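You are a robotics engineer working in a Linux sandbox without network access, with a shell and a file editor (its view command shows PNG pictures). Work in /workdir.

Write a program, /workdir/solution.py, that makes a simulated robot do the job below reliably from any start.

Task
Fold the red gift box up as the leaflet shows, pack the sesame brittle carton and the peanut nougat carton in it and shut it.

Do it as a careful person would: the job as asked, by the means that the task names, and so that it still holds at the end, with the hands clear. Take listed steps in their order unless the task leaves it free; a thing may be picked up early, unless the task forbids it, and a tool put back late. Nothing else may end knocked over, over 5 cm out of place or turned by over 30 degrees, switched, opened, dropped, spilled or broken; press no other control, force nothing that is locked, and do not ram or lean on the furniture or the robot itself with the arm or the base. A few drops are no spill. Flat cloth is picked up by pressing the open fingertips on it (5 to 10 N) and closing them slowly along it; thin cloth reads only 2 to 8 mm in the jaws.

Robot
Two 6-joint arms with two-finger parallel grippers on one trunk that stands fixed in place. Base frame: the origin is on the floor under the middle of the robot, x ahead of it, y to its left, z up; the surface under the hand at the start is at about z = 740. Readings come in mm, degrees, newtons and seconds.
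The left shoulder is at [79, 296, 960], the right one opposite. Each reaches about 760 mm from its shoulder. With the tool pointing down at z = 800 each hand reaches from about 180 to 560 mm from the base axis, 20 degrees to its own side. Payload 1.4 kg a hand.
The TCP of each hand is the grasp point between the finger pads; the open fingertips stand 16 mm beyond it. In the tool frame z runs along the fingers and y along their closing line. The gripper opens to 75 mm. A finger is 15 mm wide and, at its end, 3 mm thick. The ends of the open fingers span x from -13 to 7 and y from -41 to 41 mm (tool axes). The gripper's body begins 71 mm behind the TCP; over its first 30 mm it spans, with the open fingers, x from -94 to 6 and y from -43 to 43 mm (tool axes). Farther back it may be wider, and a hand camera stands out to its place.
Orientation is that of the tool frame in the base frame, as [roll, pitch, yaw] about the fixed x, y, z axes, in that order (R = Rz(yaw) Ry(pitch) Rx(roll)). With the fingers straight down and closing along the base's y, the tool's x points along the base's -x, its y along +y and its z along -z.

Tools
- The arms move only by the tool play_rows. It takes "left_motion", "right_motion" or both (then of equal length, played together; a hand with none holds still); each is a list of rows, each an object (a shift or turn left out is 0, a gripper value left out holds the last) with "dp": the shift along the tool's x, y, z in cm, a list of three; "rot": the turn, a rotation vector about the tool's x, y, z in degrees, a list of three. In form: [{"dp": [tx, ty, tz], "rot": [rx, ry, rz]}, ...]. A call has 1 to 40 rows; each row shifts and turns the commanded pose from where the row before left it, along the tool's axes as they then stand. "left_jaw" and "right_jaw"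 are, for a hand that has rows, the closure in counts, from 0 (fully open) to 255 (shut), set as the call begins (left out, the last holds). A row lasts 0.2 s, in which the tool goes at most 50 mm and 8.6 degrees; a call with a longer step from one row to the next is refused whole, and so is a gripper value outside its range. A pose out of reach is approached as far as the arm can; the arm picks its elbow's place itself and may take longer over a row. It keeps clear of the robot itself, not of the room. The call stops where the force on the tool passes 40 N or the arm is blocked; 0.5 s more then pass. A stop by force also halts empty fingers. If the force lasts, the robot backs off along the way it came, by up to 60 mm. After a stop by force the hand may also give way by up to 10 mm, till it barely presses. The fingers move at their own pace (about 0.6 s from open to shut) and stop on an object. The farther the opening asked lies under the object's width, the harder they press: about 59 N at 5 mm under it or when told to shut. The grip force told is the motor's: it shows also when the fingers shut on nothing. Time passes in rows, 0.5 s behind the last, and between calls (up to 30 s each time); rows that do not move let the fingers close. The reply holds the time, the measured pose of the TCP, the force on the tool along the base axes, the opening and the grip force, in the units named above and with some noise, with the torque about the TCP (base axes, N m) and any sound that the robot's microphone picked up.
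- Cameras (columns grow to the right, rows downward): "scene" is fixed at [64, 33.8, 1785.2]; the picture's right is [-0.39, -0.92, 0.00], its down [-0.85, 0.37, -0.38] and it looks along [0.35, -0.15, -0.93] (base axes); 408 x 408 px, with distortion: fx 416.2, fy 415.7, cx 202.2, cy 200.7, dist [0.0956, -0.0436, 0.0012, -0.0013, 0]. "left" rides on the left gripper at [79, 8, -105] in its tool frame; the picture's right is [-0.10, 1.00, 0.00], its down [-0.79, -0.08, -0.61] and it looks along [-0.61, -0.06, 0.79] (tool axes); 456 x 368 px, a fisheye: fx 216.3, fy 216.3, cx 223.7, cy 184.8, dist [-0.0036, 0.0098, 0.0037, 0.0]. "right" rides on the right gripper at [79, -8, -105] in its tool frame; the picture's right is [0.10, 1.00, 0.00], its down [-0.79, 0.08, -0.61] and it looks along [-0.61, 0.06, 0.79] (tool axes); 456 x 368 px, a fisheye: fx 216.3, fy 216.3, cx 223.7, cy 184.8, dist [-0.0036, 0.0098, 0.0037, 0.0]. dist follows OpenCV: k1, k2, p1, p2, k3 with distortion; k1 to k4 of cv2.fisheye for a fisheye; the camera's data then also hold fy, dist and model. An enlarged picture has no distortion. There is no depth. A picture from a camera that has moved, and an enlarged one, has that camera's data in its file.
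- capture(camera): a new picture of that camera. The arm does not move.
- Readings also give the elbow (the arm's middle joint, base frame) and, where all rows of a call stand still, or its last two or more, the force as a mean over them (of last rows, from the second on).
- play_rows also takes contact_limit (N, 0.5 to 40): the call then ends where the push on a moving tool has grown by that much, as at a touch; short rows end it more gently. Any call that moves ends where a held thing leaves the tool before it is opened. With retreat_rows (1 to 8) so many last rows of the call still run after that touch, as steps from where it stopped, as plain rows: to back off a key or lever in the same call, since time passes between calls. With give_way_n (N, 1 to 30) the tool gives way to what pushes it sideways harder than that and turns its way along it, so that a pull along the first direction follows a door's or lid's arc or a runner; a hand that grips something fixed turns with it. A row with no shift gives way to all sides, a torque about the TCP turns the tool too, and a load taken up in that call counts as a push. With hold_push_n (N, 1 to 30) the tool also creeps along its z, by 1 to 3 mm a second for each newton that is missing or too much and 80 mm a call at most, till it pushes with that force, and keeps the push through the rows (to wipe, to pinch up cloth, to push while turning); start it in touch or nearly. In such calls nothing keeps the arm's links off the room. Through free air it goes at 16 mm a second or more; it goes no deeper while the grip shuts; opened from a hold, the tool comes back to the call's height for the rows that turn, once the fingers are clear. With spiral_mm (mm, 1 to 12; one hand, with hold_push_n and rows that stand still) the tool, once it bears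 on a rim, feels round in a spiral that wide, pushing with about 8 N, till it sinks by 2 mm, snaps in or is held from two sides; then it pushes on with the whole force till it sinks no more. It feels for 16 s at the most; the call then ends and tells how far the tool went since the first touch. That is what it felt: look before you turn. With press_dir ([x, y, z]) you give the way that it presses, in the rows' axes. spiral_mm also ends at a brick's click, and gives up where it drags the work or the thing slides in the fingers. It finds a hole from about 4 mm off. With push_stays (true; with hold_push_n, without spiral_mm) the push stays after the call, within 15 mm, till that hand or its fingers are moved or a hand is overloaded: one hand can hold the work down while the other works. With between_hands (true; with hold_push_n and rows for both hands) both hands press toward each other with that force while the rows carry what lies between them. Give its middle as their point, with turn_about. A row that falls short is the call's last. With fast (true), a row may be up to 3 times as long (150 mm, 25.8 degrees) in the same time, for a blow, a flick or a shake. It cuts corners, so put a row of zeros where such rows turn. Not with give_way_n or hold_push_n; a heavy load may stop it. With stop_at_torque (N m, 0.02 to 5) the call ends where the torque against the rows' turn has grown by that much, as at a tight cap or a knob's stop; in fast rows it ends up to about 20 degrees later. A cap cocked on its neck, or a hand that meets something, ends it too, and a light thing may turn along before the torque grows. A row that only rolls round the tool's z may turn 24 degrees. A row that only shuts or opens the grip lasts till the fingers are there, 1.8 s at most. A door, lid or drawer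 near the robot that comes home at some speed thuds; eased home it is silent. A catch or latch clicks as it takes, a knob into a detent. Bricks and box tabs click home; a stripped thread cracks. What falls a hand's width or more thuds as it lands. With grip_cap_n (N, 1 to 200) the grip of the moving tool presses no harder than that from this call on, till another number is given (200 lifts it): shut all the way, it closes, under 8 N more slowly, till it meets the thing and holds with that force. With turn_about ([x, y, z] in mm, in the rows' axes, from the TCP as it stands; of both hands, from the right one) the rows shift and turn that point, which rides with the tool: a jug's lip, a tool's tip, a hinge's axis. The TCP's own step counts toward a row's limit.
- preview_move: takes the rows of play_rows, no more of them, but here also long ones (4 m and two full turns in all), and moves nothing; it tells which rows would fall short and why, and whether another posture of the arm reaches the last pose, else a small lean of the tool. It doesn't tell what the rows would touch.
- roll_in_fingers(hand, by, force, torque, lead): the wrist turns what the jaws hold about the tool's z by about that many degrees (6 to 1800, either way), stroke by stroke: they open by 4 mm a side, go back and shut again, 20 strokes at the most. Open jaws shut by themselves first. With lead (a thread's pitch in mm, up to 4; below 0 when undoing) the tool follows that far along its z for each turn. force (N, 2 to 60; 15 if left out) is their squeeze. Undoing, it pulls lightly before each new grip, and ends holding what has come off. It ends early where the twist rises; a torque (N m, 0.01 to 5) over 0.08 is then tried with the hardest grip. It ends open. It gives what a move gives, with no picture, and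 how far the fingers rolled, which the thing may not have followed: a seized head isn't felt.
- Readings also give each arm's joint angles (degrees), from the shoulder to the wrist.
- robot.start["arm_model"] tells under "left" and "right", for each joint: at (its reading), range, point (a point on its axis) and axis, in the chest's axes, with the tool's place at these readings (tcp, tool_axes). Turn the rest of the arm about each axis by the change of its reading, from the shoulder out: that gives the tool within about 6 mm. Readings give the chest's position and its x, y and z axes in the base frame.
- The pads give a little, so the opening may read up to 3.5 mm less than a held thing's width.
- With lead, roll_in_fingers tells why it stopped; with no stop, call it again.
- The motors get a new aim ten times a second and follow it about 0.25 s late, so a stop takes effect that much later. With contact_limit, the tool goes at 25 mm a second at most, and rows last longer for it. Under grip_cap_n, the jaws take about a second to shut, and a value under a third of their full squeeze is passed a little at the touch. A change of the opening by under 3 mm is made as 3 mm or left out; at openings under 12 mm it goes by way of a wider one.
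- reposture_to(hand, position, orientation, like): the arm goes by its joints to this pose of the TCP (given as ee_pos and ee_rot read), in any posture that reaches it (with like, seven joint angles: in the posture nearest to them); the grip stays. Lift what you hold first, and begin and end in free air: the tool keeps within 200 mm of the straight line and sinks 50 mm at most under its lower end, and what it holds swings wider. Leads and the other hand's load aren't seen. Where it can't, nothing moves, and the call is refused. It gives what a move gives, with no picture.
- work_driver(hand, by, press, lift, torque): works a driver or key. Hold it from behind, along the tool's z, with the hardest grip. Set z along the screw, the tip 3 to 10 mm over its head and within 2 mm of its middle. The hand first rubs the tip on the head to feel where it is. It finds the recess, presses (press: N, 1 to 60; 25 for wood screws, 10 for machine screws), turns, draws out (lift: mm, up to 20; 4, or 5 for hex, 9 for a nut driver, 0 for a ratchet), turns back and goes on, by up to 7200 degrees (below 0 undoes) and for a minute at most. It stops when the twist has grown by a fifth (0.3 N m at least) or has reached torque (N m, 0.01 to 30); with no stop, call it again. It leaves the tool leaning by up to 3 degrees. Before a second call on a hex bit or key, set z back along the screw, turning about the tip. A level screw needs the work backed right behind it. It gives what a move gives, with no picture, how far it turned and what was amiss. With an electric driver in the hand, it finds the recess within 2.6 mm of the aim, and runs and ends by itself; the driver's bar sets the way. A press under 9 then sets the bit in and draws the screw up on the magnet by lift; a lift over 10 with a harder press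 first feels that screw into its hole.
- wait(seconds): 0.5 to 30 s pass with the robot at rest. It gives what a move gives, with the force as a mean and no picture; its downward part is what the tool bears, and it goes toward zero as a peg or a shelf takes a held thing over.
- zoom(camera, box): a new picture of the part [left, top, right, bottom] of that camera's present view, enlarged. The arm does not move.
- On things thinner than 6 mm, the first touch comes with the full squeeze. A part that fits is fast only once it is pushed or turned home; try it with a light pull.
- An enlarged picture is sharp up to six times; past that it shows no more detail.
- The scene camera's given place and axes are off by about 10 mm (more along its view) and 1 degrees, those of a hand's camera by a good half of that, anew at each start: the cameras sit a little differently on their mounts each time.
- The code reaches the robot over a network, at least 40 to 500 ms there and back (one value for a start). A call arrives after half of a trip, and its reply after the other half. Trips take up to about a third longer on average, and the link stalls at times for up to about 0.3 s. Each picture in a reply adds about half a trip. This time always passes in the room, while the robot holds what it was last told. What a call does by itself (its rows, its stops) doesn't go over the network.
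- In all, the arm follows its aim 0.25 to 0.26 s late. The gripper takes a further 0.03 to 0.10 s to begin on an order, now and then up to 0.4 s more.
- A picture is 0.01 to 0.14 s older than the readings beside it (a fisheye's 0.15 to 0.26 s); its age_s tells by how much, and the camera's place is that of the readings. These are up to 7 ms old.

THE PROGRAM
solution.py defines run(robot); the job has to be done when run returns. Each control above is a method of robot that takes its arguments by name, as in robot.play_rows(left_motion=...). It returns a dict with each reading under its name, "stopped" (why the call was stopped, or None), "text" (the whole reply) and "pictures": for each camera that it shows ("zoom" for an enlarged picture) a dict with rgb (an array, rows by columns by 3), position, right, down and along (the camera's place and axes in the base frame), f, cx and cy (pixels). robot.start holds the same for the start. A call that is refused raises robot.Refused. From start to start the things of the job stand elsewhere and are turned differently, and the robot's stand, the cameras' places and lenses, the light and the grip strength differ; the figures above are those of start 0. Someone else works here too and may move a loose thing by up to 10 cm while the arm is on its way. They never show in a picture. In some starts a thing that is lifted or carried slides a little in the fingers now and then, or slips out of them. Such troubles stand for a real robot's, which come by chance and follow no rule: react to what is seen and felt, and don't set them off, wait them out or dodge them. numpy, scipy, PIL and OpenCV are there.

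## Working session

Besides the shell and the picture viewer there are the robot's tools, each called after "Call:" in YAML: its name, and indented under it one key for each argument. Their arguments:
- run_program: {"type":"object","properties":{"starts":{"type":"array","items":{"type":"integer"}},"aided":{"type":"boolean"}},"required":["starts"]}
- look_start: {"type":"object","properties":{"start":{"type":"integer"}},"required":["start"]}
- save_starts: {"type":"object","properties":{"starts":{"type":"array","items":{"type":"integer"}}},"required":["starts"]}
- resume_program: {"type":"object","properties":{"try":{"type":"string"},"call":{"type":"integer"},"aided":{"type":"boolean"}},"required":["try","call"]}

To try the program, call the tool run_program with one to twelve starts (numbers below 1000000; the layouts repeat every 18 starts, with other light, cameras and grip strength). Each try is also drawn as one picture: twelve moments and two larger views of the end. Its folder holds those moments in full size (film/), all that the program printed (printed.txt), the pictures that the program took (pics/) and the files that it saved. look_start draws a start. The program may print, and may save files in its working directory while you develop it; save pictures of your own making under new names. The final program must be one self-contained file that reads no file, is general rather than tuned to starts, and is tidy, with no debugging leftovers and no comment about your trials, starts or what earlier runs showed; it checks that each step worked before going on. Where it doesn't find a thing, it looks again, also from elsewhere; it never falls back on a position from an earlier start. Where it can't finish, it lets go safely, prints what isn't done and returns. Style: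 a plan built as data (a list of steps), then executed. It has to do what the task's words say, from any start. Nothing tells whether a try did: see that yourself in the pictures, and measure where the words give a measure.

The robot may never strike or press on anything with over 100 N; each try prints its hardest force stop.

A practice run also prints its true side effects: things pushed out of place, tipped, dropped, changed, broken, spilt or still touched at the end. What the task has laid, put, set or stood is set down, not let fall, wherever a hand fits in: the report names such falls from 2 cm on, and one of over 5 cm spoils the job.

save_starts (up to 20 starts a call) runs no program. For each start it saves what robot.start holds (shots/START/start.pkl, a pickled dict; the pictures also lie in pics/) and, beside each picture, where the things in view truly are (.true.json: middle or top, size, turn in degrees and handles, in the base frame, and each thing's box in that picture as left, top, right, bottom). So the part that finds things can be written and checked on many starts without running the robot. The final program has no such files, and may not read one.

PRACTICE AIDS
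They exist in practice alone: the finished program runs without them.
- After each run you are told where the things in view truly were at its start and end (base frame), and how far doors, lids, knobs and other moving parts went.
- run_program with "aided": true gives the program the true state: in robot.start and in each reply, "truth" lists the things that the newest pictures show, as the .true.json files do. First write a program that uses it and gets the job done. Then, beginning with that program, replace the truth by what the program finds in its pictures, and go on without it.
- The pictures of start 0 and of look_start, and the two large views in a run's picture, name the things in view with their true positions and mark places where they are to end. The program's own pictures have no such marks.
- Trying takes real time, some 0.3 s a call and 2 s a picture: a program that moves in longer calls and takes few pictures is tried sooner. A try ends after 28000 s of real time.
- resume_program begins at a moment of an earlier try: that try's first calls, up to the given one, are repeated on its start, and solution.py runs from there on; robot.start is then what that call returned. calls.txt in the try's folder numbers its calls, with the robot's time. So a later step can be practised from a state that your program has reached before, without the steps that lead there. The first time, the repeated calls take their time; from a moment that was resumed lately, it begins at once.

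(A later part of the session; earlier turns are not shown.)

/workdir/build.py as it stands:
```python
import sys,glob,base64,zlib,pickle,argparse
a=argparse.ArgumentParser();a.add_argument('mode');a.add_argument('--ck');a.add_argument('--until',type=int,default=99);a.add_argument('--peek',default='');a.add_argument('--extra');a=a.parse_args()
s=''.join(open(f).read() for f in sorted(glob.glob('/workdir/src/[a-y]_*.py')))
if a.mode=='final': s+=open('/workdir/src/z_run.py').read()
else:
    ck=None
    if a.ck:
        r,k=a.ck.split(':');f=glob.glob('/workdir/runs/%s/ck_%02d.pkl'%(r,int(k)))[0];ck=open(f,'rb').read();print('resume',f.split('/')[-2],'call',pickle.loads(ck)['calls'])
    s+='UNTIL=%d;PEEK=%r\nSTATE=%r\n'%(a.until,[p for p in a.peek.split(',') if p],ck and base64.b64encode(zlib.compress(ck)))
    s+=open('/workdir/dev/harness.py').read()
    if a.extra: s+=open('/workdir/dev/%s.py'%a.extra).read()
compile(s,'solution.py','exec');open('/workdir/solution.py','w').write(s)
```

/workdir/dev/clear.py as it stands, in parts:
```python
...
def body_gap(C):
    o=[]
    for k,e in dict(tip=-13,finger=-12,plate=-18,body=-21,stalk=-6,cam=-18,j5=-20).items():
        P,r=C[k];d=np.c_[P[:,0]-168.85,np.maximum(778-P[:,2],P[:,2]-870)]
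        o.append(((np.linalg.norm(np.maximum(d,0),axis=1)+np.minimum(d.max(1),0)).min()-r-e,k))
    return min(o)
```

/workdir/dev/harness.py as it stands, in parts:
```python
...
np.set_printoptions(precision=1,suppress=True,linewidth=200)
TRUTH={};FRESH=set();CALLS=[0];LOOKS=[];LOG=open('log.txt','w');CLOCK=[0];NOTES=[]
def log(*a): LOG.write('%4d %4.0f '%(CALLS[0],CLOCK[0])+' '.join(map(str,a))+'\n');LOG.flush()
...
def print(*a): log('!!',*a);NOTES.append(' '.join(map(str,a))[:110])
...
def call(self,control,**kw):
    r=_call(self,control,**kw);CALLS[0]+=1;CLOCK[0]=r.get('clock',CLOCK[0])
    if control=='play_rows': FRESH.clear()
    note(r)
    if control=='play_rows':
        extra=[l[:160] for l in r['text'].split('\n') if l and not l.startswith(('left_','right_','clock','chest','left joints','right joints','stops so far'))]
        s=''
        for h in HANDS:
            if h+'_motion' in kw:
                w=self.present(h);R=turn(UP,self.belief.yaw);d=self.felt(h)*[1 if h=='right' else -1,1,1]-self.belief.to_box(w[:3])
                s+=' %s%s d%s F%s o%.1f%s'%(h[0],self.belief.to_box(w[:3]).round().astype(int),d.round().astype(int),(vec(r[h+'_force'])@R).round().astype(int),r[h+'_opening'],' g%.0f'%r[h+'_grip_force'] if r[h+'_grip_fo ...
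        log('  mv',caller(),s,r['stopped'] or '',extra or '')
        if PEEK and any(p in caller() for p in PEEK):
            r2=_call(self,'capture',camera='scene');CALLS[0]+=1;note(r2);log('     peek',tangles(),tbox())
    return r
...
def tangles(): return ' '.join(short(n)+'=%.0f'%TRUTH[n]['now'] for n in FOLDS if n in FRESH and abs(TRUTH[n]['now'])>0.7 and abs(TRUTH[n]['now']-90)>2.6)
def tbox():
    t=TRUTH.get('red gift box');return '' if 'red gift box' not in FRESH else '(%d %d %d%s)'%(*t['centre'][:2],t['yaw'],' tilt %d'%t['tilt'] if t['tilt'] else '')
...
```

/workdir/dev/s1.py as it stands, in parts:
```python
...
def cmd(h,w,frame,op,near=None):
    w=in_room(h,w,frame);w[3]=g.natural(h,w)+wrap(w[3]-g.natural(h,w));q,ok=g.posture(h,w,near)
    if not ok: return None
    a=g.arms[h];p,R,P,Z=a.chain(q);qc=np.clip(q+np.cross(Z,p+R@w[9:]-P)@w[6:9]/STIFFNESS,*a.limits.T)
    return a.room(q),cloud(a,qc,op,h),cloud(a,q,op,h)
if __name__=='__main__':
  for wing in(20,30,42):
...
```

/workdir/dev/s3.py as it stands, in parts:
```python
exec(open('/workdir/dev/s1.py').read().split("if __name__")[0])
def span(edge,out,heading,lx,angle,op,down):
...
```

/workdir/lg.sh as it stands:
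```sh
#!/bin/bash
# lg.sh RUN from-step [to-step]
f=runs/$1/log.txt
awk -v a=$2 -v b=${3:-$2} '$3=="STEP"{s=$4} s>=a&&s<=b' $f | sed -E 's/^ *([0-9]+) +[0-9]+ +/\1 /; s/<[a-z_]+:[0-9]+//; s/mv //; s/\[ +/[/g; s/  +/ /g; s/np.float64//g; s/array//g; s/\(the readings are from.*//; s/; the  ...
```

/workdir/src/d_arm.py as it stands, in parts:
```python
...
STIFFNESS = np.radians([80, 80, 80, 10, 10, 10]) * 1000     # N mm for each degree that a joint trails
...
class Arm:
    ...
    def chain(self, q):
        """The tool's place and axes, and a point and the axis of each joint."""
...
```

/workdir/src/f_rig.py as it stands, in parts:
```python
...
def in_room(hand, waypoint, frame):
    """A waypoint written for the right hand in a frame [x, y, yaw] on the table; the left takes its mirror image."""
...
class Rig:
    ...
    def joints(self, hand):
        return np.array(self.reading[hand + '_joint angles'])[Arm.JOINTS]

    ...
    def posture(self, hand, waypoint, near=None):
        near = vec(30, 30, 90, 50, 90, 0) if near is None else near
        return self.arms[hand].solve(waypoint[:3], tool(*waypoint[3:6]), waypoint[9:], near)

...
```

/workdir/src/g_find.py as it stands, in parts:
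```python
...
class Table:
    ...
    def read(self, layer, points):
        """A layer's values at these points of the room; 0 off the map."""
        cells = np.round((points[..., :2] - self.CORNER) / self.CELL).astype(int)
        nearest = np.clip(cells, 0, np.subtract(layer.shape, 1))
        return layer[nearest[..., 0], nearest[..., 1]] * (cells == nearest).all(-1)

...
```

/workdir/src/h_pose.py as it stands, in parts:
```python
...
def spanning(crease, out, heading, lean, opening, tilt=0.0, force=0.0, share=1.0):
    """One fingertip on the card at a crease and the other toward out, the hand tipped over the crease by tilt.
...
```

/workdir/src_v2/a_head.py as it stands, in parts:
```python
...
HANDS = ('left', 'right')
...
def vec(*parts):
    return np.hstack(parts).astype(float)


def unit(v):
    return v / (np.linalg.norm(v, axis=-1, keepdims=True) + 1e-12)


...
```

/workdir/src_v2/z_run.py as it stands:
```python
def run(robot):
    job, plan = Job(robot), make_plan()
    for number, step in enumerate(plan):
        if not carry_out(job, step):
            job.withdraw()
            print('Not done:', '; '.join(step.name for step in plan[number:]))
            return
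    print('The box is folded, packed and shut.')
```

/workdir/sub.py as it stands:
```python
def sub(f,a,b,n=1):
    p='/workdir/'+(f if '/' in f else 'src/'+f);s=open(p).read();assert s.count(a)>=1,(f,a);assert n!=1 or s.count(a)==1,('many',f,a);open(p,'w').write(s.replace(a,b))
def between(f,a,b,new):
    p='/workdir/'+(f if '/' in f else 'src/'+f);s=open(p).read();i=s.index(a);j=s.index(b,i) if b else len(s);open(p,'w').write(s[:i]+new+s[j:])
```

```bash
cd /workdir; grep -E "^ *(120|134) " runs/064_start1/log.txt | grep mv | sed -E 's/  +/ /g' | cut -c60-700; grep -E "^ *(127|128|129) " runs/064_start0/log.txt | grep mv | sed -E 's/  +/ /g' | cut -c1-600; ls runs/064_start0/film; grep -E "^ *155 " runs/064_start14/log.txt | grep mv | sed -E 's/  +/ /g' | cut -c1-600
```

```text
 1 -5 0] F[-1 0 2] o60.6 stopped in row 4 (right hand): the force on the tool passed its limit at 40 N (the readings are from after the stop); the commanded pose is now the measured one ['stopped in row 4 (right hand): the force on the tool passed its limit at 40 N (the readings are from after the stop); the commanded pose is now the measured one']
 2 -4 1] F[ 0 -1 1] o57.9 stopped in row 4 (right hand): the force on the tool passed its limit at 40 N (the readings are from after the stop); the commanded pose is now the measured one ['stopped in row 4 (right hand): the force on the tool passed its limit at 40 N (the readings are from after the stop); the commanded pose is now the measured one']
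 127 244 mv prise:1506<lift_wing:1516 r[ 88 178 18] d[ 26 -38 -36] F[ 2 -2 18] o45.6 g9 
 128 247 mv prise:1507<lift_wing:1516 r[ 99 178 25] d[ 6 -8 -30] F[-1 3 3] o74.4 
 129 251 mv prise:1508<lift_wing:1516 r[107 178 93] d[-2 7 19] F[ 2 -7 -1] o74.8 stopped in row 15 (right hand): the arm was blocked; the commanded pose is now the measured one ['stopped in row 15 (right hand): the arm was blocked; the commanded pose is now the measured one']
00_0s.png
01_29s.png
02_51s.png
03_88s.png
04_113s.png
05_145s.png
06_186s.png
07_239s.png
08_300s.png
09_463s.png
10_572s.png
11_687s.png
 155 266 mv prise:1500<lift_wing:1516 r[ 94 178 3] d[2 0 1] F[ 2 -2 0] o45.7 stopped in row 8 (right hand): the arm was blocked (hand on something outside); the commanded pose is now the measured one ['stopped in row 8 (right hand): the arm was blocked (hand on something outside); the commanded pose is now the measured one']
```

View /workdir/runs/064_start14/film.png

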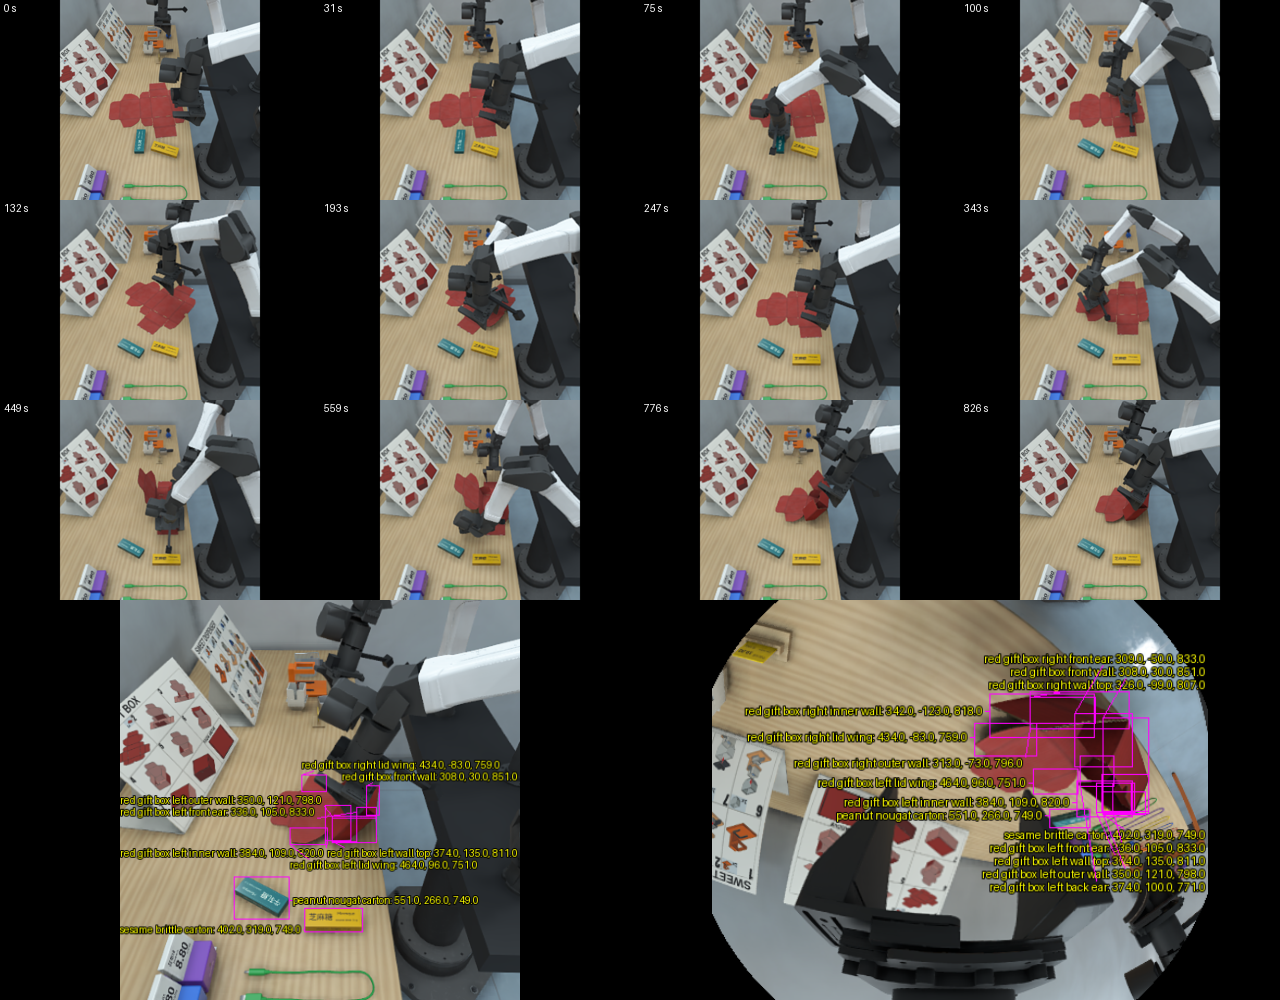

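```bash
cd /workdir; python3 - <<'E'
from sub import *
sub('dev/harness.py',"log('     peek',tangles(),tbox())","log('     peek',tangles(),tbox(),*[(h[0],self.joints(h).round(),self.planned[h].round()) for h in HANDS if h+'_motion' in kw and JOINTS])")
sub('dev/harness.py',"TRUTH={};","JOINTS=False;TRUTH={};")
E
echo "JOINTS=True" > dev/jo.py; python3 build.py dev --ck 064_start0:3 --until 4 --peek prise --extra jo;  W=170 ./lg.sh 064_start14 13 13 | head -40
```

```text
resume 064_start0 call 105
351 STEP 13 roll the left inner wall in
352 pinch_front_wall:1431 r[46 -55 100] d[2 -1 -4] F[1 -2 0] o40.0 
353 pinch_front_wall:1432 r[46 -55 37] d[1 0 -3] F[1 1 2] o40.0 
354 pinch:1423 r[46 -54 37] d[3 0 -4] F[0 -2 1] o1.4 g54 
355 look roll_inner_wall:1625 l 0.93 [351.1 -7.5 270.7] (347 -9 -90) back=75/75 lid=-25 lo=46/46 lt=2/7* li=8/1* lfe=83/87 lbe=81 ro=45/44 rt=2/6 ri=4/1 rbe=82/81 rw=23/2
356 roll_inner_wall:1629 l[-192 -18 57] d[0 1 -3] F[-1 1 2] o49.7 
357 roll_inner_wall:1630 l[-84 -18 90] d[-1 -1 -4] F[-3 -2 -1] o49.7 
358 bend:1481 l[-72 -18 82] d[-2 -1 -6] F[-3 -1 1] o49.7 
359 bend:1481 l[-64 -19 71] d[-3 -1 -4] F[-3 -2 1] o49.7 
360 bend:1481 l[-60 -19 59] d[-3 0 -3] F[-3 -2 2] o49.7 
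361 bend:1481 l[-61 -19 45] d[1 2 0] F[-2 -2 3] o49.7 
362 bend:1481 l[-66 -19 34] d[4 3 0] F[0 1 3] o49.7 
363 free_front_wall:1436 r[46 -54 37] d[2 2 -2] F[-2 2 -1] o40.3 
364 free_front_wall:1437 r[46 -54 105] d[3 1 -3] F[-1 0 -2] o40.3 
365 watch:1161 r[150 -40 150] d[1 3 1] F[-1 1 0] o75.1 
366 roll_inner_wall:1634 l[-68 -20 16] d[4 5 12] F[-2 -2 11] o26.5 g3 
367 roll_inner_wall:1636 l[-76 -20 16] d[8 6 10] F[2 -2 4] o5.0 g54 
368 roll_inner_wall:1640 l[-76 -20 16] d[10 7 10] F[1 0 8] o8.3 g10 
369 roll_inner_wall:1640 l[-76 -20 16] d[9 6 9] F[0 0 13] o7.9 g8 
370 roll_inner_wall:1640 l[-76 -20 16] d[7 5 1] F[2 1 10] o7.6 g6 
371 roll_inner_wall:1640 l[-76 -20 16] d[3 2 -6] F[2 1 8] o7.6 g5 
372 roll_inner_wall:1640 l[-76 -20 16] d[3 2 -6] F[1 1 9] o7.4 g4 ["left hand out of reach, approached as far as the arm can: row 1 (row 1: the arm would meet the robot's
374 !! roll the left inner wall in: a move fell short (out of reach)
375 withdraw:1230 l[-73 -18 10] d[2 1 1] F[-1 -1 0] o27.5 
376 withdraw:1234 l[-74 -35 57] d[-2 -4 -3] F[0 0 -2] o27.5 
377 withdraw:1235 l[-74 -35 160] d[-2 -3 -2] F[-2 -2 -2] o27.5 
378 watch:1161 l[-150 -40 150] d[0 2 2] F[1 2 0] o75.1 r[150 -40 150] d[-1 -1 0] F[0 0 0] o75.1 
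382 look find_box:1195 lr 0.17 [355.6 10.5 271.5] (314 29 -100 tilt 59) front=85/79* back=75/76 lid=-25 lo=54/52 lt=2/28* li=8/70* lfe=83/84 lbe=81/80 ro=45/41 rt=12/5* r
382 look find_box:1195 lr 0.17 [356.6 20. 269.7] (314 29 -100 tilt 59) front=81/79 back=75/76 lid=-25 lo=52/52 lt=4/28* li=12/70* lfe=83/84 lbe=81/80 ro=45/41 rt=13/5* ri
383 watch:1161 l[-170 -70 190] d[-1 -2 -4] F[-2 -1 -1] o75.1 r[170 -70 190] d[0 -1 1] F[0 1 -2] o75.1 
385 look find_box:1195 lr 0.26 [366.1 1.5 265.5] (314 29 -100 tilt 59) front=82/79 back=75/76 lid=-25 lo=52/52 lt=-12/28* li=16/70* lfe=83/84 lbe=81/80 ro=45/41 rt=15/5* 
385 look find_box:1195 lr 0.25 [367.6 0.8 263.7] (314 29 -100 tilt 59) front=81/79 back=75/76 lid=-25 lo=52/52 lt=-11/28* li=14/70* lfe=83/84 lbe=81/80 ro=45/41 rt=15/5* 
386 watch:1161 l[-200 -40 210] d[-1 -2 -2] F[0 -2 -1] o75.1 r[200 -40 210] d[1 -2 -2] F[0 -1 -1] o75.1 
388 look find_box:1195 lr 0.34 [360.1 -2.2 267.7] (314 29 -100 tilt 59) front=75/79 back=75 lid=-25 lo=56/52 lt=-9/28* li=14/70* lfe=83/84 lbe=81/80 ro=45/41 rt=17/5* ri=
388 look find_box:1195 lr 0.35 [359.3 -2. 268.1] (314 29 -100 tilt 59) front=75/79 back=75 lid=-25 lo=56/52 lt=-9/28* li=14/70* lfe=83/84 lbe=81/80 ro=45/41 rt=19/5* ri=3
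389 watch:1161 l[-190 10 190] d[1 -1 0] F[0 2 1] o75.1 r[190 10 190] d[1 0 2] F[0 1 1] o75.1 
391 look find_box:1195 lr 0.15 [351.1 4.5 270.7] (314 29 -100 tilt 59) front=80/79 back=75 lid=-25 lo=50/52 lt=6/28* li=30/70* lfe=83/84 lbe=81/80 ro=45/41 rt=17/5* ri=27
391 look find_box:1195 lr 0.15 [351.1 9. 268.7] (314 29 -100 tilt 59) front=81/79 back=75 lid=-25 lo=49/52 lt=2/28* li=38/70* lfe=83/84 lbe=81/80 ro=45/41 rt=15/5* ri=27/
391 !! roll the left inner wall in: the box was not found
392 watch:1161 l[-150 -40 150] d[0 0 2] F[0 1 1] o75.1 r[150 -40 150] d[1 0 1] F[-1 1 0] o75.1 
```

Call:
resume_program:
  try: "064_start0"
  call: 105
  aided: true

```text
start 0: the program ran to its end; ended at 268 s after 42 calls; force stops 0; side effects: none; picture: runs/065_start0/film.png
truly, at the start (base frame, mm): red gift box middle [400.0, -45.0, 741.0], turned -127.0 degrees; sesame brittle carton middle [547.0, 163.0, 749.0], turned -32.0 degrees; red gift box inside top [404.0, -48.0, 742.0], turned -127.0 degrees; peanut nougat carton middle [327.0, 317.0, 749.0], turned -29.0 degrees; price ticket middle [386.0, -440.0, 768.0], turned -90.0 degrees; catch cup middle [335.0, -548.0, 757.0], turned -82.0 degrees; wheel housing middle [465.0, -540.0, 783.0], turned -96.0 degrees; ticket rest middle [385.0, -440.0, 749.0], turned -90.0 degrees; red gift box left front ear middle [395.0, 83.0, 741.0], turned to -0.0 degrees (shut 90.0, open 0.0); dispenser stand middle [433.0, -680.0, 790.0], turned -90.0 degrees; green lead middle [372.0, 440.0, 742.0]; red gift box front wall middle [335.0, 4.0, 741.0], turned to 0.0 degrees (shut 90.0, open 0.0); red gift box left inner wall middle [502.0, 91.0, 741.0], turned to 0.0 degrees (shut 90.0, open 0.0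); red gift box left wall top middle [483.0, 66.0, 741.0], turned to 0.0 degrees (shut 90.0, open 0.0); red gift box left outer wall middle [465.0, 41.0, 741.0], turned to -0.0 degrees (shut 90.0, open 0.0); green round plug middle [492.0, 418.0, 746.0], turned -90.0 degrees
truly, at the end (base frame, mm): red gift box middle [367.0, -9.0, 741.0], turned -92.0 degrees; sesame brittle carton middle [585.0, 230.0, 749.0], turned -30.0 degrees; red gift box inside top [371.0, -9.0, 742.0], turned -92.0 degrees; peanut nougat carton middle [327.0, 317.0, 749.0], turned -29.0 degrees; red gift box right inner wall middle [361.0, -179.0, 741.0], turned to 0.0 degrees (shut 90.0, open 0.0); red gift box right wall top middle [362.0, -148.0, 741.0], turned to 0.2 degrees (shut 90.0, open 0.0); red gift box left inner wall middle [374.0, 160.0, 741.0], turned to 0.1 degrees (shut 90.0, open 0.0); red gift box left wall top middle [373.0, 130.0, 741.0], turned to 0.2 degrees (shut 90.0, open 0.0); red gift box left front ear middle [292.0, 93.0, 752.0], turned to 0.2 degrees (shut 90.0, open 0.0); red gift box right outer wall middle [363.0, -117.0, 741.0], turned to 0.0 degrees (shut 90.0, open 0.0); red gift box left outer wall middle [371.0, 98.0, 741.0], turned to -0.0 degrees (shut 90.0, open 0.0); red gift box right front ear middle [285.0, -105.0, 751.0], turned to 0.1 degrees (shut 90.0, open 0.0); red gift box right back ear middle [444.0, -112.0, 741.0], turned to 0.6 degrees (shut 90.0, open 0.0); red gift box left back ear middle [452.0, 87.0, 741.0], turned to 0.1 degrees (shut 90.0, open 0.0); red gift box front wall middle [287.0, -6.0, 752.0], turned to 22.4 degrees (shut 90.0, open 0.0); red gift box back wall middle [450.0, -12.0, 741.0], turned to -0.0 degrees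 (shut 90.0, open 0.0)
truly, parts that move: red gift box left front ear turns from 90 (shut) to 0 (open) degrees: -0 at the start, -0 to 0.2 on the way, 0.2 at the end; red gift box front wall turns from 90 (shut) to 0 (open) degrees: 0 at the start, 0 to 53.3 on the way, 22.4 at the end; red gift box left inner wall turns from 90 (shut) to 0 (open) degrees: 0 at the start, 0 to 0.1 on the way, 0.1 at the end; red gift box left wall top turns from 90 (shut) to 0 (open) degrees: 0 at the start, 0 to 0.2 on the way, 0.2 at the end; red gift box left outer wall turns from 90 (shut) to 0 (open) degrees: -0 at the start, -0 to 0.2 on the way, -0 at the end; red gift box right inner wall turns from 90 (shut) to 0 (open) degrees: 0 at the start, 0 to 0 on the way, 0 at the end; red gift box right wall top turns from 90 (shut) to 0 (open) degrees: 0 at the start, 0 to 0.2 on the way, 0.2 at the end; red gift box right outer wall turns from 90 (shut) to 0 (open) degrees: -0 at the start, -0 to 0.1 on the way, 0 at the end
OK step 3 t=267 real=79 lift a wing: a move fell short (stopped in row 15 (right hand): the arm was blocked; the commanded pose is now
```

```bash
cd /workdir; W=220 ./lg.sh 065_start0 3 3 | grep "prise\|peek\|!!"; ls runs/065_start0/pics | grep png | tr '\n' ' '
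```

```text
119 prise:1493 l[-260 -50 190] d[0 0 -3] F[1 -1 0] o74.8 
120 peek (379 -9 -90) ('l', ([5., 7., 106., 65., 80., -12.]), ([5., 6., 106., 65., 80., -12.]))
121 prise:1494 r[98 178 53] d[0 -1 0] F[2 -3 0] o59.0 
122 peek (379 -9 -90) ('r', ([22., 53., 70., 34., 100., 21.]), ([22., 53., 69., 34., 100., 20.]))
124 prise:1498 r[98 178 11] d[-1 -1 1] F[0 -2 2] o59.0 
125 peek (379 -9 -90) ('r', ([22., 58., 71., 28., 100., 20.]), ([22., 58., 71., 28., 100., 20.]))
126 prise:1499 r[98 178 3] d[2 -8 -3] F[-1 -2 25] o58.8 
127 peek (379 -9 -90) ('r', ([22., 58., 72., 28., 100., 20.]), ([22., 59., 71., 27., 100., 20.]))
128 prise:1500 r[94 178 3] d[5 -6 -2] F[2 -5 24] o48.6 g13 
129 peek (380 -11 -90) ('r', ([22., 59., 70., 29., 101., 21.]), ([22., 59., 70., 27., 100., 21.]))
130 prise:1506 r[93 178 8] d[5 -5 -2] F[3 -4 24] o48.4 g12 
131 peek rw=11 (380 -11 -90) ('r', ([26., 64., 60., 39., 110., 19.]), ([26., 64., 60., 37., 111., 19.]))
132 prise:1506 r[91 178 13] d[3 -3 -2] F[3 -4 23] o48.0 g10 
133 peek rw=23 (380 -11 -90) ('r', ([30., 71., 45., 51., 121., 19.]), ([30., 71., 45., 50., 122., 19.]))
134 prise:1506 r[88 178 17] d[27 -40 -42] F[2 -1 16] o45.6 g13 
135 peek rw=34 (380 -11 -90) ('r', ([33., 92., 15., 76., 131., 18.]), ([33., 88., 13., 69., 132., 18.]))
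136 prise:1507 r[99 178 25] d[-14 16 -1] F[-2 3 7] o74.8 
137 peek tuck=1 rw=14 (379 -7 -89) ('r', ([32., 83., 22., 61., 130., 18.]), ([32., 82., 23., 66., 132., 18.]))
138 prise:1508 r[107 178 93] d[-1 6 17] F[3 -6 -2] o75.0 stopped in row 15 (right hand): the arm was blocked
139 peek front=22 tuck=1 rw=13 (367 -9 -92) ('r', ([21., 47., 68., 37., 99., 19.]), ([21., 50., 66., 40., 99., 19.]))
139 !! lift a wing: a move fell short (stopped in row 15 (right hand): the arm was blocked
133_right.png 134_left.png 135_right.png 137_left.png 138_right.png 145_left.png 146_right.png 150_scene.png 152_scene.png 153_right.png 155_scene.png 157_scene.png 159_scene.png 161_scene.png 163_scene.png 165_scene.png 167_scene.png 169_scene.png 176_left.png 177_right.png 
```

```bash
cd /workdir; cat > dev/s4.py <<'E'
exec(open('/workdir/dev/s1.py').read().split("if __name__")[0])
print(g.arms['right'].limits)
def test(hand,crease,edge,heading,lx,poses,top,D):
    o=[];crease,edge=vec(crease,0),vec(edge,0);op=np.linalg.norm(edge-crease);a=g.arms[hand]
    for pose in poses:
        b.mean[b.BOX]=pose;room=body=el=99;df=0
        for t,f in[(0,0),(0,D),(top/2,D),(top,D),(top,0)]:
            w=spanning(crease,unit(edge-crease),heading,lx,op,t,f);r=cmd(hand,w,b.pose,op)
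            if r is None: room=-9;continue
            w=in_room(hand,w,b.pose);q=g.posture(hand,w)[0];p,R,P,Z=a.chain(q);dq=np.cross(Z,p+R@w[9:]-P)@w[6:9]/STIFFNESS
            room=min(room,r[0],a.room(q+dq));body=min(body,body_gap(r[1])[0]);el=min(el,q[2]);df=max(df,np.abs(dq).max())
        o.append('r%3.0f b%3.0f e%3.0f d%2.0f'%(room,body,el,df))
    return ' | '.join(o)
PS=[(305,0,-90),(390,0,-90),(315,0,-128),(385,0,-128),(315,0,-112),(385,0,-112)]
for x,lx in[(24,10),(-24,10),(-24,0),(24,0),(-24,20),(-45,10),(-45,20)]:
    print('front',x,lx,test('right',(x,-53.5),(x,-111.8),0,lx,PS,52,19))
for hand,s in(('right',1),('left',-1),('right',-1),('left',1)):
    for lx in(0,15,30,40):
        print('wing',hand,s,lx,test(hand,(70*s,170),(119.7*s,170),-90,lx,PS,34,15))
E
python3 dev/s4.py
```

```text
[[-147.  172.]
 [ -87.  117.]
 [   3.  174.]
 [ -87.   87.]
 [   3.  177.]
 [-117.  117.]]
front 24 10 r  6 b-11 e 69 d15 | r  0 b 63 e 49 d13 | r 36 b -8 e 99 d13 | r 36 b 57 e 75 d12 | r 30 b  1 e 84 d11 | r  9 b 59 e 55 d12
front -24 10 r  1 b -5 e 53 d14 | r  0 b 64 e 38 d10 | r 36 b 20 e 83 d13 | r 26 b 86 e 53 d12 | r 24 b 13 e 68 d11 | r  0 b 77 e 27 d10
front -24 0 r  0 b  4 e 52 d14 | r -9 b 71 e 47 d 9 | r 25 b 38 e 64 d12 | r  0 b 99 e 19 d11 | r  3 b 23 e 46 d13 | r  0 b 89 e 29 d10
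front 24 0 r  0 b -3 e 62 d17 | r -9 b 70 e 67 d 9 | r 34 b  9 e 84 d12 | r 13 b 76 e 54 d11 | r 14 b  6 e 70 d13 | r  0 b 71 e 44 d13
front -24 20 r 15 b-13 e 70 d11 | r  0 b 56 e 39 d11 | r 36 b -1 e 99 d13 | r 35 b 63 e 78 d13 | r 34 b 11 e 87 d13 | r 24 b 61 e 57 d12
front -45 10 r  0 b -0 e 46 d13 | r -9 b 65 e 55 d 6 | r 36 b 32 e 75 d13 | r 19 b 98 e 37 d13 | r 20 b 21 e 58 d11 | r  0 b 85 e 19 d11
front -45 20 r 14 b -8 e 63 d11 | r  0 b 57 e 33 d10 | r 36 b 11 e 95 d13 | r 35 b 75 e 70 d13 | r 34 b 16 e 80 d13 | r 20 b 70 e 47 d12
wing right 1 0 r  0 b 99 e 14 d 5 | r -9 b 99 e 99 d 0 | r  3 b 99 e 58 d10 | r  0 b 99 e 36 d 7 | r  0 b 99 e 38 d 8 | r -9 b 99 e 54 d 5
wing right 1 15 r 10 b 99 e 32 d 5 | r -9 b 99 e 40 d 6 | r 13 b 95 e 69 d 8 | r  0 b 99 e 36 d 7 | r 11 b 99 e 52 d 7 | r -9 b 99 e 51 d 5
wing right 1 30 r 44 b 99 e 72 d 8 | r 25 b 99 e 28 d 9 | r 22 b 62 e 80 d 6 | r 12 b 99 e 53 d 7 | r 30 b 88 e 74 d 8 | r 18 b 99 e 43 d 8
wing right 1 40 r 40 b 96 e 88 d12 | r 42 b 99 e 63 d12 | r 28 b 46 e 87 d 8 | r 22 b 99 e 65 d 8 | r 37 b 67 e 86 d10 | r 37 b 99 e 64 d10
wing left -1 0 r -9 b 99 e 40 d 7 | r -9 b 99 e 99 d 0 | r -9 b 99 e 99 d 0 | r -9 b 99 e 99 d 0 | r -9 b 99 e 99 d 0 | r -9 b 99 e 99 d 0
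wing left -1 15 r -9 b 99 e 46 d 8 | r -9 b 99 e 13 d 8 | r -9 b 99 e 13 d 6 | r -9 b 99 e 99 d 0 | r -9 b 99 e 13 d 6 | r -9 b 99 e 99 d 0
wing left -1 30 r 39 b 99 e 43 d12 | r -9 b 99 e 31 d12 | r 45 b 84 e 53 d 9 | r 10 b 99 e 13 d 9 | r 40 b 99 e 43 d11 | r -9 b 99 e 26 d10
wing left -1 40 r 48 b 99 e 62 d14 | r 10 b 99 e 13 d14 | r 53 b 70 e 74 d13 | r 43 b 99 e 54 d12 | r 49 b 91 e 66 d14 | r 36 b 99 e 39 d14
wing right -1 0 r -9 b 99 e 40 d 7 | r -9 b 99 e 99 d 0 | r  7 b 99 e 13 d 7 | r -9 b 99 e 13 d 7 | r -9 b 99 e 36 d 6 | r -9 b 99 e 22 d 7
wing right -1 15 r -9 b 99 e 46 d 8 | r -9 b 99 e 13 d 8 | r 21 b 99 e 36 d10 | r -9 b 99 e 46 d10 | r -9 b 99 e 63 d 9 | r -9 b 99 e 13 d 9
wing right -1 30 r 39 b 99 e 43 d12 | r -9 b 99 e 30 d12 | r 34 b 99 e 53 d12 | r -9 b 99 e 62 d12 | r 34 b 99 e 43 d12 | r -9 b 99 e 51 d12
wing right -1 40 r 48 b 99 e 62 d14 | r 10 b 99 e 13 d14 | r 39 b 99 e 59 d12 | r 10 b 99 e 13 d13 | r 45 b 99 e 57 d14 | r 10 b 99 e 13 d14
wing left 1 0 r  0 b 99 e 14 d 5 | r -9 b 99 e 99 d 0 | r -9 b 99 e 99 d 0 | r -9 b 99 e 99 d 0 | r -9 b 99 e 99 d 0 | r -9 b 99 e 99 d 0
wing left 1 15 r 10 b 99 e 32 d 5 | r -9 b 99 e 40 d 6 | r 10 b 99 e 13 d 6 | r -9 b 99 e 99 d 0 | r 10 b 99 e 13 d 6 | r -9 b 99 e 99 d 0
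wing left 1 30 r 44 b 99 e 72 d 8 | r 25 b 99 e 28 d 9 | r 50 b 99 e 67 d 8 | r 27 b 99 e 30 d 8 | r 49 b 99 e 67 d 8 | r 29 b 99 e 32 d 8
wing left 1 40 r 40 b 96 e 88 d12 | r 42 b 99 e 63 d12 | r 56 b 99 e 86 d11 | r 47 b 99 e 63 d12 | r 48 b 99 e 86 d12 | r 47 b 99 e 65 d12
```

```bash
cd /workdir; W=175 ./lg.sh 064_start14 4 12 | grep -v "watch\|unpin\|drag\|pin:" | awk '!/fold_ear|bend/ || /look/' | cut -c1-175; W=175 ./lg.sh 064_start0 10 10 | grep -v "watch\|unpin\|drag" | head -24
```

```text
191 STEP 4 raise the back wall
194 pinch_flat_wing:1528 r[121 166 48] d[0 2 0] F[0 -1 0] o24.5 
195 look check_unmoved:1186 r 0.99 [395.5 -4.6 269.3] (390 -6 -91) front=21 rw=10/10
196 pinch_flat_wing:1530 r[117 166 17] d[0 -1 -1] F[1 1 1] o24.5 
197 pinch_flat_wing:1531 r[103 166 11] d[-7 -4 2] F[1 1 0] o24.5 
198 pinch_flat_wing:1535 r[76 167 23] d[8 1 -3] F[2 1 1] o24.7 
199 pinch:1423 r[84 167 15] d[0 -1 1] F[0 0 2] o1.8 g8 
203 raise_back_wall:1550 r[87 53 105] d[0 5 6] F[0 4 1] o2.2 g6 
204 pinch:1423 r[87 53 105] d[0 4 6] F[-1 2 1] o1.1 g54 
213 raise_back_wall:1556 r[92 56 107] d[3 0 4] F[2 -6 1] o1.1 g53 
214 raise_back_wall:1557 r[92 56 107] d[4 1 4] F[0 0 0] o30.1 
215 raise_back_wall:1558 r[126 54 150] d[3 1 -2] F[0 0 -2] o30.1 
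219 look lr 0.96 [395.4 -5.3 269.5] (391 -6 -91) front=20 back=82 lid=-19 rw=23/23
219 STEP 5 raise the front wall
222 look check_unmoved:1186 r 0.96 [395.9 -4.8 269.6] (391 -6 -91) front=20 back=82 lid=-19 rw=23/23
223 raise_front_wall:1565 r[30 -119 12] d[2 1 -1] F[-1 -1 1] o0.0 g41 
224 raise_front_wall:1566 r[30 -40 45] d[3 4 -1] F[2 -4 1] o0.0 g41 
229 raise_front_wall:1569 r[40 -80 110] d[0 1 -1] F[0 1 -2] o0.0 g41 
233 look lr 0.89 [398. -5.2 270.1] (393 -6 -90) front=84 back=81 lid=-18 rw=22/23
233 STEP 6 fold the right back ear in
235 look arrange:1386 lr 0.88 [398. -5.2 270. ] (393 -6 -90) front=84 back=81 lid=-18 rw=22/23
245 look arrange:1391 lr 0.85 [368.1 0.6 270.4] (363 -1 -90) front=84 back=77 lid=-20 rw=22/23
247 look arrange:1386 lr 0.92 [368.1 0.3 270.4] (363 -1 -90) front=83 back=76 lid=-21 rw=23/23
257 look arrange:1391 lr 0.93 [360.4 0.2 270.1] (356 -1 -90) front=83 back=76 lid=-22 rw=23/23
260 look check_unmoved:1186 r 0.95 [361.9 -1.4 269.9] (357 -2 -90) front=83 back=76 lid=-22 rw=23/23
270 look lr 0.92 [362.1 -2.5 269.7] (357 -3 -90) front=82 back=67 lid=-22 rbe=82/81 rw=23/23
270 STEP 7 fold the right front ear in
273 look check_unmoved:1186 r 0.94 [363. -3.2 269.7] (358 -4 -90) front=83 back=67 lid=-22 rbe=82/81 rw=23/23
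283 look lr 0.95 [363. -4.3 269.5] (358 -5 -90) front=71 back=67 lid=-23 rfe=88/84 rbe=82/81 rw=23/23
283 STEP 8 fold the left back ear in
286 look check_unmoved:1186 l 0.93 [364.6 -3. 269.5] (359 -3 -90) front=71 back=67 lid=-22 rfe=87/84 rbe=81/81 rw=23/23
296 look lr 0.94 [364.6 -2.7 269.7] (359 -3 -90) front=71 back=68 lid=-23 lbe=82/80 rfe=87/84 rbe=81/81 rw=23/23
296 STEP 9 fold the left front ear in
299 look check_unmoved:1186 l 0.92 [365.4 -2.1 269.7] (360 -2 -90) front=71 back=68 lid=-23 lbe=82/80 rfe=87/84 rbe=81/81 rw=23/23
309 look lr 0.95 [364.8 -1.3 269.8] (360 -2 -90) front=73 back=68 lid=-23 lfe=86/84 lbe=81/80 rfe=87/84 rbe=81/81 rw=23/23
309 STEP 10 set the back wall upright
312 look check_unmoved:1186 l 0.95 [366.3 -0.8 269.9] (360 -1 -90) front=73 back=68 lid=-23 lfe=86/84 lbe=82/80 rfe=87/84 rbe=81/81 rw=23/23
313 straighten_back_wall:1596 l[-80 38 42] d[1 -3 -4] F[-2 -3 1] o25.9 
314 pinch:1423 l[-80 38 42] d[2 2 -2] F[-1 -1 2] o1.4 g29 
315 straighten_back_wall:1598 l[-80 23 33] d[2 4 -1] F[0 3 0] o1.4 g29 
316 straighten_back_wall:1599 l[-80 23 33] d[-1 -2 -5] F[1 1 0] o25.4 
317 straighten_back_wall:1600 l[-80 -2 83] d[-1 0 -2] F[1 2 -2] o25.4 
321 look lr 0.93 [365.4 -1.2 269.9] (360 -1 -90) front=73 back=83 lid=-23 lfe=86/84 lbe=82/80 rfe=87/84 rbe=81/81 rw=23/23
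321 STEP 11 raise the right side wall
322 pinch_front_wall:1431 l[-46 -65 100] d[0 2 -4] F[1 1 0] o45.0 
323 pinch_front_wall:1432 l[-46 -65 37] d[0 1 -3] F[-1 -1 3] o39.1 
324 pinch:1423 l[-46 -54 37] d[1 -1 -2] F[-2 -3 1] o1.6 g54 
325 look raise_side_wall:1611 r 0.93 [360.1 -5. 269.2] (355 -3 -91) front=86/91 back=80/77 lid=-25 lfe=85/83 lbe=81/80 rfe=87/84 rbe=81/81 rw=23/23
326 raise_side_wall:1612 l[-51 -54 42] d[0 1 -3] F[1 2 -1] o1.6 g54 r[212 -18 14] d[0 0 -2] F[2 0 2] o0.0 g42 
327 raise_side_wall:1613 r[182 -18 14] d[1 1 -1] F[0 2 -1] o0.0 g42 
328 raise_side_wall:1614 l[-46 -54 37] d[0 1 -2] F[-4 -4 2] o1.6 g54 r[174 -18 32] d[1 0 -3] F[1 2 -2] o0.0 g42 
329 raise_side_wall:1615 r[58 -18 96] d[1 1 -3] F[3 -1 2] o0.0 g41 
330 raise_side_wall:1617 r[200 -50 170] d[0 0 -2] F[0 2 -2] o0.0 g42 
331 free_front_wall:1436 l[-46 -54 37] d[0 1 -2] F[-1 0 1] o39.6 
332 free_front_wall:1437 l[-46 -54 105] d[0 0 -1] F[-1 -1 -2] o39.6 
336 look lr 0.94 [358.2 -4.8 269. ] (353 -5 -91) front=87 back=77 lid=-25 lfe=85/83 lbe=81/80 ro=47/46 rt=3/6 ri=5/1 rfe=87/84 rbe=82/81 rw=22/23
336 STEP 12 raise the left side wall
337 pinch_front_wall:1431 r[46 -56 100] d[-1 0 -5] F[1 -3 -1] o40.0 
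338 pinch_front_wall:1432 r[46 -56 37] d[1 0 -4] F[0 0 0] o40.0 
339 pinch:1423 r[46 -54 37] d[2 0 -4] F[1 -1 0] o1.4 g54 
340 look raise_side_wall:1611 l 0.95 [356.7 -7. 269.6] (351 -7 -90) back=77/76 lid=-25 lfe=85/83 lbe=81/80 ro=47/46 rt=1/6 ri=4/1 rbe=82/81 rw=23/23
341 raise_side_wall:1612 l[-212 -18 14] d[1 0 -3] F[-1 0 1] o0.0 g37 r[51 -54 42] d[1 1 -1] F[-1 2 -1] o1.4 g54 
342 raise_side_wall:1613 l[-182 -18 14] d[0 0 -3] F[-1 1 -2] o0.0 g37 
343 raise_side_wall:1614 l[-174 -18 32] d[1 0 -3] F[-2 1 -2] o0.0 g36 r[46 -54 37] d[2 0 -3] F[3 -1 1] o1.4 g54 
344 raise_side_wall:1615 l[-58 -18 96] d[0 0 -3] F[-3 -2 0] o0.0 g37 
345 raise_side_wall:1617 l[-200 -50 170] d[0 0 -3] F[0 0 -2] o0.0 g36 
346 free_front_wall:1436 r[46 -54 37] d[1 0 -3] F[1 -1 1] o40.5 
347 free_front_wall:1437 r[46 -54 105] d[0 0 -2] F[0 1 -2] o40.5 
351 look lr 0.96 [354.9 -7.5 269.7] (350 -8 -90) back=76 lid=-25 lo=46/46 lt=5/7 li=7/1* lfe=83/84 lbe=81/80 ro=45/45 rt=3/6 ri=5/1 rfe=87/84 rbe=82/81 rw=23/23
255 STEP 10 set the back wall upright
256 pin:1470 r[179 -5 11] d[1 -3 -2] F[2 0 1] o74.8 
257 pin:1471 r[174 -5 4] d[4 -2 2] F[3 -4 26] o74.8 
258 look check_unmoved:1186 l 0.95 [362.3 0.2 269.5] (347 -1 -90) front=74 back=65 lid=-20 lfe=85/84 lbe=83/80 rfe=83/84 rbe=81/81 rw=23/23
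259 straighten_back_wall:1596 l[-80 40 43] d[-1 -3 0] F[-2 -4 0] o25.8 
260 pinch:1423 l[-80 40 43] d[0 1 0] F[0 -2 0] o1.2 g31 
261 straighten_back_wall:1598 l[-80 23 33] d[0 1 1] F[2 4 0] o1.2 g31 
262 straighten_back_wall:1599 l[-80 23 33] d[-2 -3 -2] F[-1 1 -1] o26.4 
263 straighten_back_wall:1600 l[-80 -2 83] d[-2 -1 0] F[0 2 -1] o26.4 
267 look lr 0.95 [361.6 1.1 269.7] (347 0 -90) front=74 back=80 lid=-20 lfe=85/84 lbe=83/80 rfe=84/84 rbe=82/81 rw=22/23
267 !! again set the back wall upright
268 pin:1470 r[179 -5 11] d[1 -2 -3] F[1 -1 2] o74.8 
269 pin:1471 r[174 -5 4] d[4 -1 3] F[2 -1 25] o74.8 
270 look check_unmoved:1186 l 0.93 [362.3 2.5 269.9] (348 1 -90) front=74 back=80 lid=-20 lfe=85/84 lbe=83/80 rfe=84/84 rbe=82/81 rw=22/23
271 straighten_back_wall:1596 l[-80 30 38] d[-2 -2 -1] F[-1 -3 2] o26.8 
272 pinch:1423 l[-80 30 38] d[1 1 1] F[0 -2 0] o1.6 g20 
273 straighten_back_wall:1598 l[-80 23 33] d[1 1 1] F[2 2 0] o1.6 g21 
274 straighten_back_wall:1599 l[-80 23 33] d[0 -2 -1] F[0 1 0] o25.6 
275 straighten_back_wall:1600 l[-80 -2 83] d[-2 -1 -1] F[1 1 -2] o25.6 
279 look lr 0.95 [362.9 3. 270. ] (348 2 -90) front=74 back=80 lid=-19 lfe=84/84 lbe=83/80 rfe=84/84 rbe=82/81 rw=22/23
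279 !! again set the back wall upright
280 pin:1470 r[179 -5 11] d[2 -3 -3] F[0 -2 2] o74.8 
281 pin:1471 r[174 -5 4] d[5 -3 3] F[4 -4 25] o74.8 
282 look check_unmoved:1186 l 0.94 [363.4 3.8 270.1] (349 3 -90) front=74 back=80 lid=-20 lfe=84/84 lbe=83/80 rfe=84/84 rbe=82/81 rw=22/23
```

```bash
cd /workdir; grep -il "click" runs/*/printed.txt runs/*/log.txt 2>/dev/null | tr '\n' ' '; echo; for f in $(grep -il "click" runs/*/printed.txt | tail -3); do echo == $f; grep -i -B7 -A1 "click" $f | cut -c1-230 | head -24; done
```

```text
runs/046_start14/printed.txt runs/047_start14/printed.txt runs/048_start14/printed.txt runs/049_start14/printed.txt 
== runs/047_start14/printed.txt
squeeze 5.8 36.4
press 4 [ 74.  -17.2  23.6] 6.3 8.4
press 13 [ 74.6 -17.8  22.6] 6.3 9.1
   >> 288 None ['heard: click, click']
press 17 [ 75.4 -18.7  21. ] 6.5 9.3
== runs/048_start14/printed.txt
open t=493  front=89.9 back=87.4 lid=-28.0 lo=89.5 lt=87.8 li=92.0 ro=89.5 rt=84.6 ri=94.6 rfe=89.5 rbe=89.5 rw=23.2 ([386.0, -1.0, 741.0], -86.0, 0)
rest t=497  front=89.9 lid=-28.0 lo=89.5 lt=87.8 li=92.0 ro=89.5 rt=84.6 ri=94.6 rfe=89.5 rbe=89.5 rw=23.2 ([386.0, -1.0, 741.0], -86.0, 0)
 look  right 0.97/208 [384.9  -1.5 -86.2] ([386.0, -1.0, 741.0], -86.0, 0) | front=89.7(1.0) back=87.6(0.8) lid=-27.6(1.1) lo=89.4(1.4) lt=87.8(1.5) li=92.0(1.5) lfe=89.5(1.6) lbe=89.5(1.5) ro=89.7(1.4) rt=84.6(1.5) ri=94.6(1.5) r
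CHECKPOINT inner2 call 337 t=497
grip 37.4 16.7
 look  left 0.77/152 [386.5   0.7 -86.6] ([386.0, -1.0, 741.0], -86.0, 0) | front=89.6(0.8) back=87.3(0.7) lid=-26.9(1.0) lo=90.1(0.3) lt=87.9(1.6) li=92.0(1.6) lfe=89.5(1.6) lbe=89.5(1.6) ro=89.2(1.2) rt=84.6(1.6) ri=94.6(1.6) rf
over t=516  front=89.9 back=87.4 lid=-28.0 lo=89.5 lt=87.8 li=92.0 ro=89.5 rt=84.6 ri=94.6 rbe=89.5 rw=23.2 ([386.0, -1.0, 741.0], -86.0, 0)
   >> 348 None ['heard: click, click']
[-1.  27.5 13.3] 17.05417689812205
== runs/049_start14/printed.txt
squeeze 5.6 53.9
press 4 [ 71.  -16.2  19.3] 6.1 9.1
press 13 [ 71.5 -17.4  17.7] 6.3 9.3
   >> 327 None ['heard: click, click']
press 16 [ 72.  -18.1  16.4] 6.3 9.8
```

```bash
cd /workdir; grep -n -i "inner\|roll\|squeeze\|press" runs/049_start14/printed.txt | cut -c1-250 | head -30; grep -n "def roll" -A32 runs/049_start14/solution.py | cut -c1-220 | tail -40
```

```text
1:squeeze 5.6 53.9
2:press 4 [ 71.  -16.2  19.3] 6.1 9.1
3:press 13 [ 71.5 -17.4  17.7] 6.3 9.3
5:press 16 [ 72.  -18.1  16.4] 6.3 9.8
9:CHECKPOINT inner2 call 335 t=493
980:def roll_side(g,s):
981-    b=g.belief;side=HN[s];al=b.angle(side+' outer');b.assume(side+' top',4,3);b.assume(side+' inner',4,3)
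982-    w=P_roll(b,al+4,al-4);w[0]+=14;u=w.copy();u[:3]+=[15,0,60]
983-    sgo(g,s,[u,w],jaw=50)
984-    sgo(g,s,[P_roll(b,t,min(90,t-10),.8) for t in(al+10,80,100,120)],speed=60,rest=1);see(g,s,'120')
985-    sbend(g,s,lambda t:P_roll(b,t),(140,160,180,200,218),1.2,top=5,extra=lambda:see(g,s))
986-    free_wall(g,s);see(g,s,'free')
987-def geo(g,*names):
988-    t=TRUTH['red gift box'];R=turn(UP,t['yaw']);c=vec(t['centre'])*[1,1,0]+[0,0,740]
989-    print('     ',' '.join('%s%s'%(short(n),(vec(TRUTH[n]['centre'])-c)@R) for n in names if n in FRESH),'op',g.reading['left_opening'],g.reading['left_grip_force'],g.reading['right_opening'],g.reading['right_grip_fo
990-def lock(g,s):
991-    side=HN[s];N=[side+n for n in(' outer',' top',' inner')]
992-    W=lambda x=75.6,z=16,f=0:aim([x,-20,z],-90,(0,-20),(0,0,-f))
993-    sgo(g,s,[W(68,26),W(68)],jaw=26,speed=40)
994-    for k in range(3):
995-        sgo(g,s,[W()],jaw=k,grip_cap_n=200,speed=30,rest=4);print('squeeze',g.reading[side+'_opening'],g.reading[side+'_grip_force'])
996-        if g.reading[side+'_opening']<6.7 and g.reading[side+'_grip_force']>30: break
997-    for f in(4,13,16,19,22):
998-        sgo(g,s,[W(f=f)],jaw=0,grip_cap_n=7,speed=30,rest=3);print('press',f,stip(g,s),g.reading[side+'_opening'],g.reading[side+'_grip_force'])
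999-        if 'click' in g.reading['text']: break
1000-    z=stip(g,s)[2]
1001-    sgo(g,s,[W(z=z)]);sgo(g,s,[W(z=z)],jaw=24,rest=4);see(g,s,'open')
1002-    sgo(g,s,[aim([75.6,-45,95],-90,(0,-20)),HOME],rest=1);see(g,s,'rest')
1003-def pack(g,name,y,lean):
1004-    t=TRUTH[name];c=vec(t['centre']);hd=t['yaw'];n=g.natural('left',c)-10;hd=n+wrap(hd-n,180)
1005-    pt=TIP-[0,0,2];A=lambda z:aim([c[0],c[1],740+z],hd,14*vec(cos(hd),sin(hd)),point=pt)
1006-    g.go(left=[aim([-240,-30,130],180)],speed=150);g.move({'left':[A(130),A(40)]},jaws={'left':66},speed=150);g.move({'left':[A(9)]},speed=50,rest=1)
1007-    g.jaws(20,left=0);print('grip',g.reading['left_opening'],g.reading['left_grip_force'])
1008-    g.move({'left':[A(110)]})
1009-    B=lambda z,y=y,l=lean:aim_axes([0,y,z],turn((1,0,0),-l)@tool(180,-14,0),point=pt)
1010-    z0=1.6+9*cos(lean)+20*abs(sin(lean))+1
1011-    g.go(left=[B(120,-30,0)+vec(-240,np.zeros(11)),B(95,0,0)],rest=1,speed=150);look(g,'left',2,1);g.go(left=[B(72,y*.8),B(45),B(z0+8)],speed=60);g.go(left=[B(z0)],speed=20,rest=1);print(tip(g,'left',pt),z0)
1012-    g.go(left=[B(z0)],jaws={'left':47},rest=3);g.go(left=[B(45,y*.8),B(70,y*.4,lean/2),B(110,0,0)],speed=80,rest=1);see(g,-1,'packed')
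```

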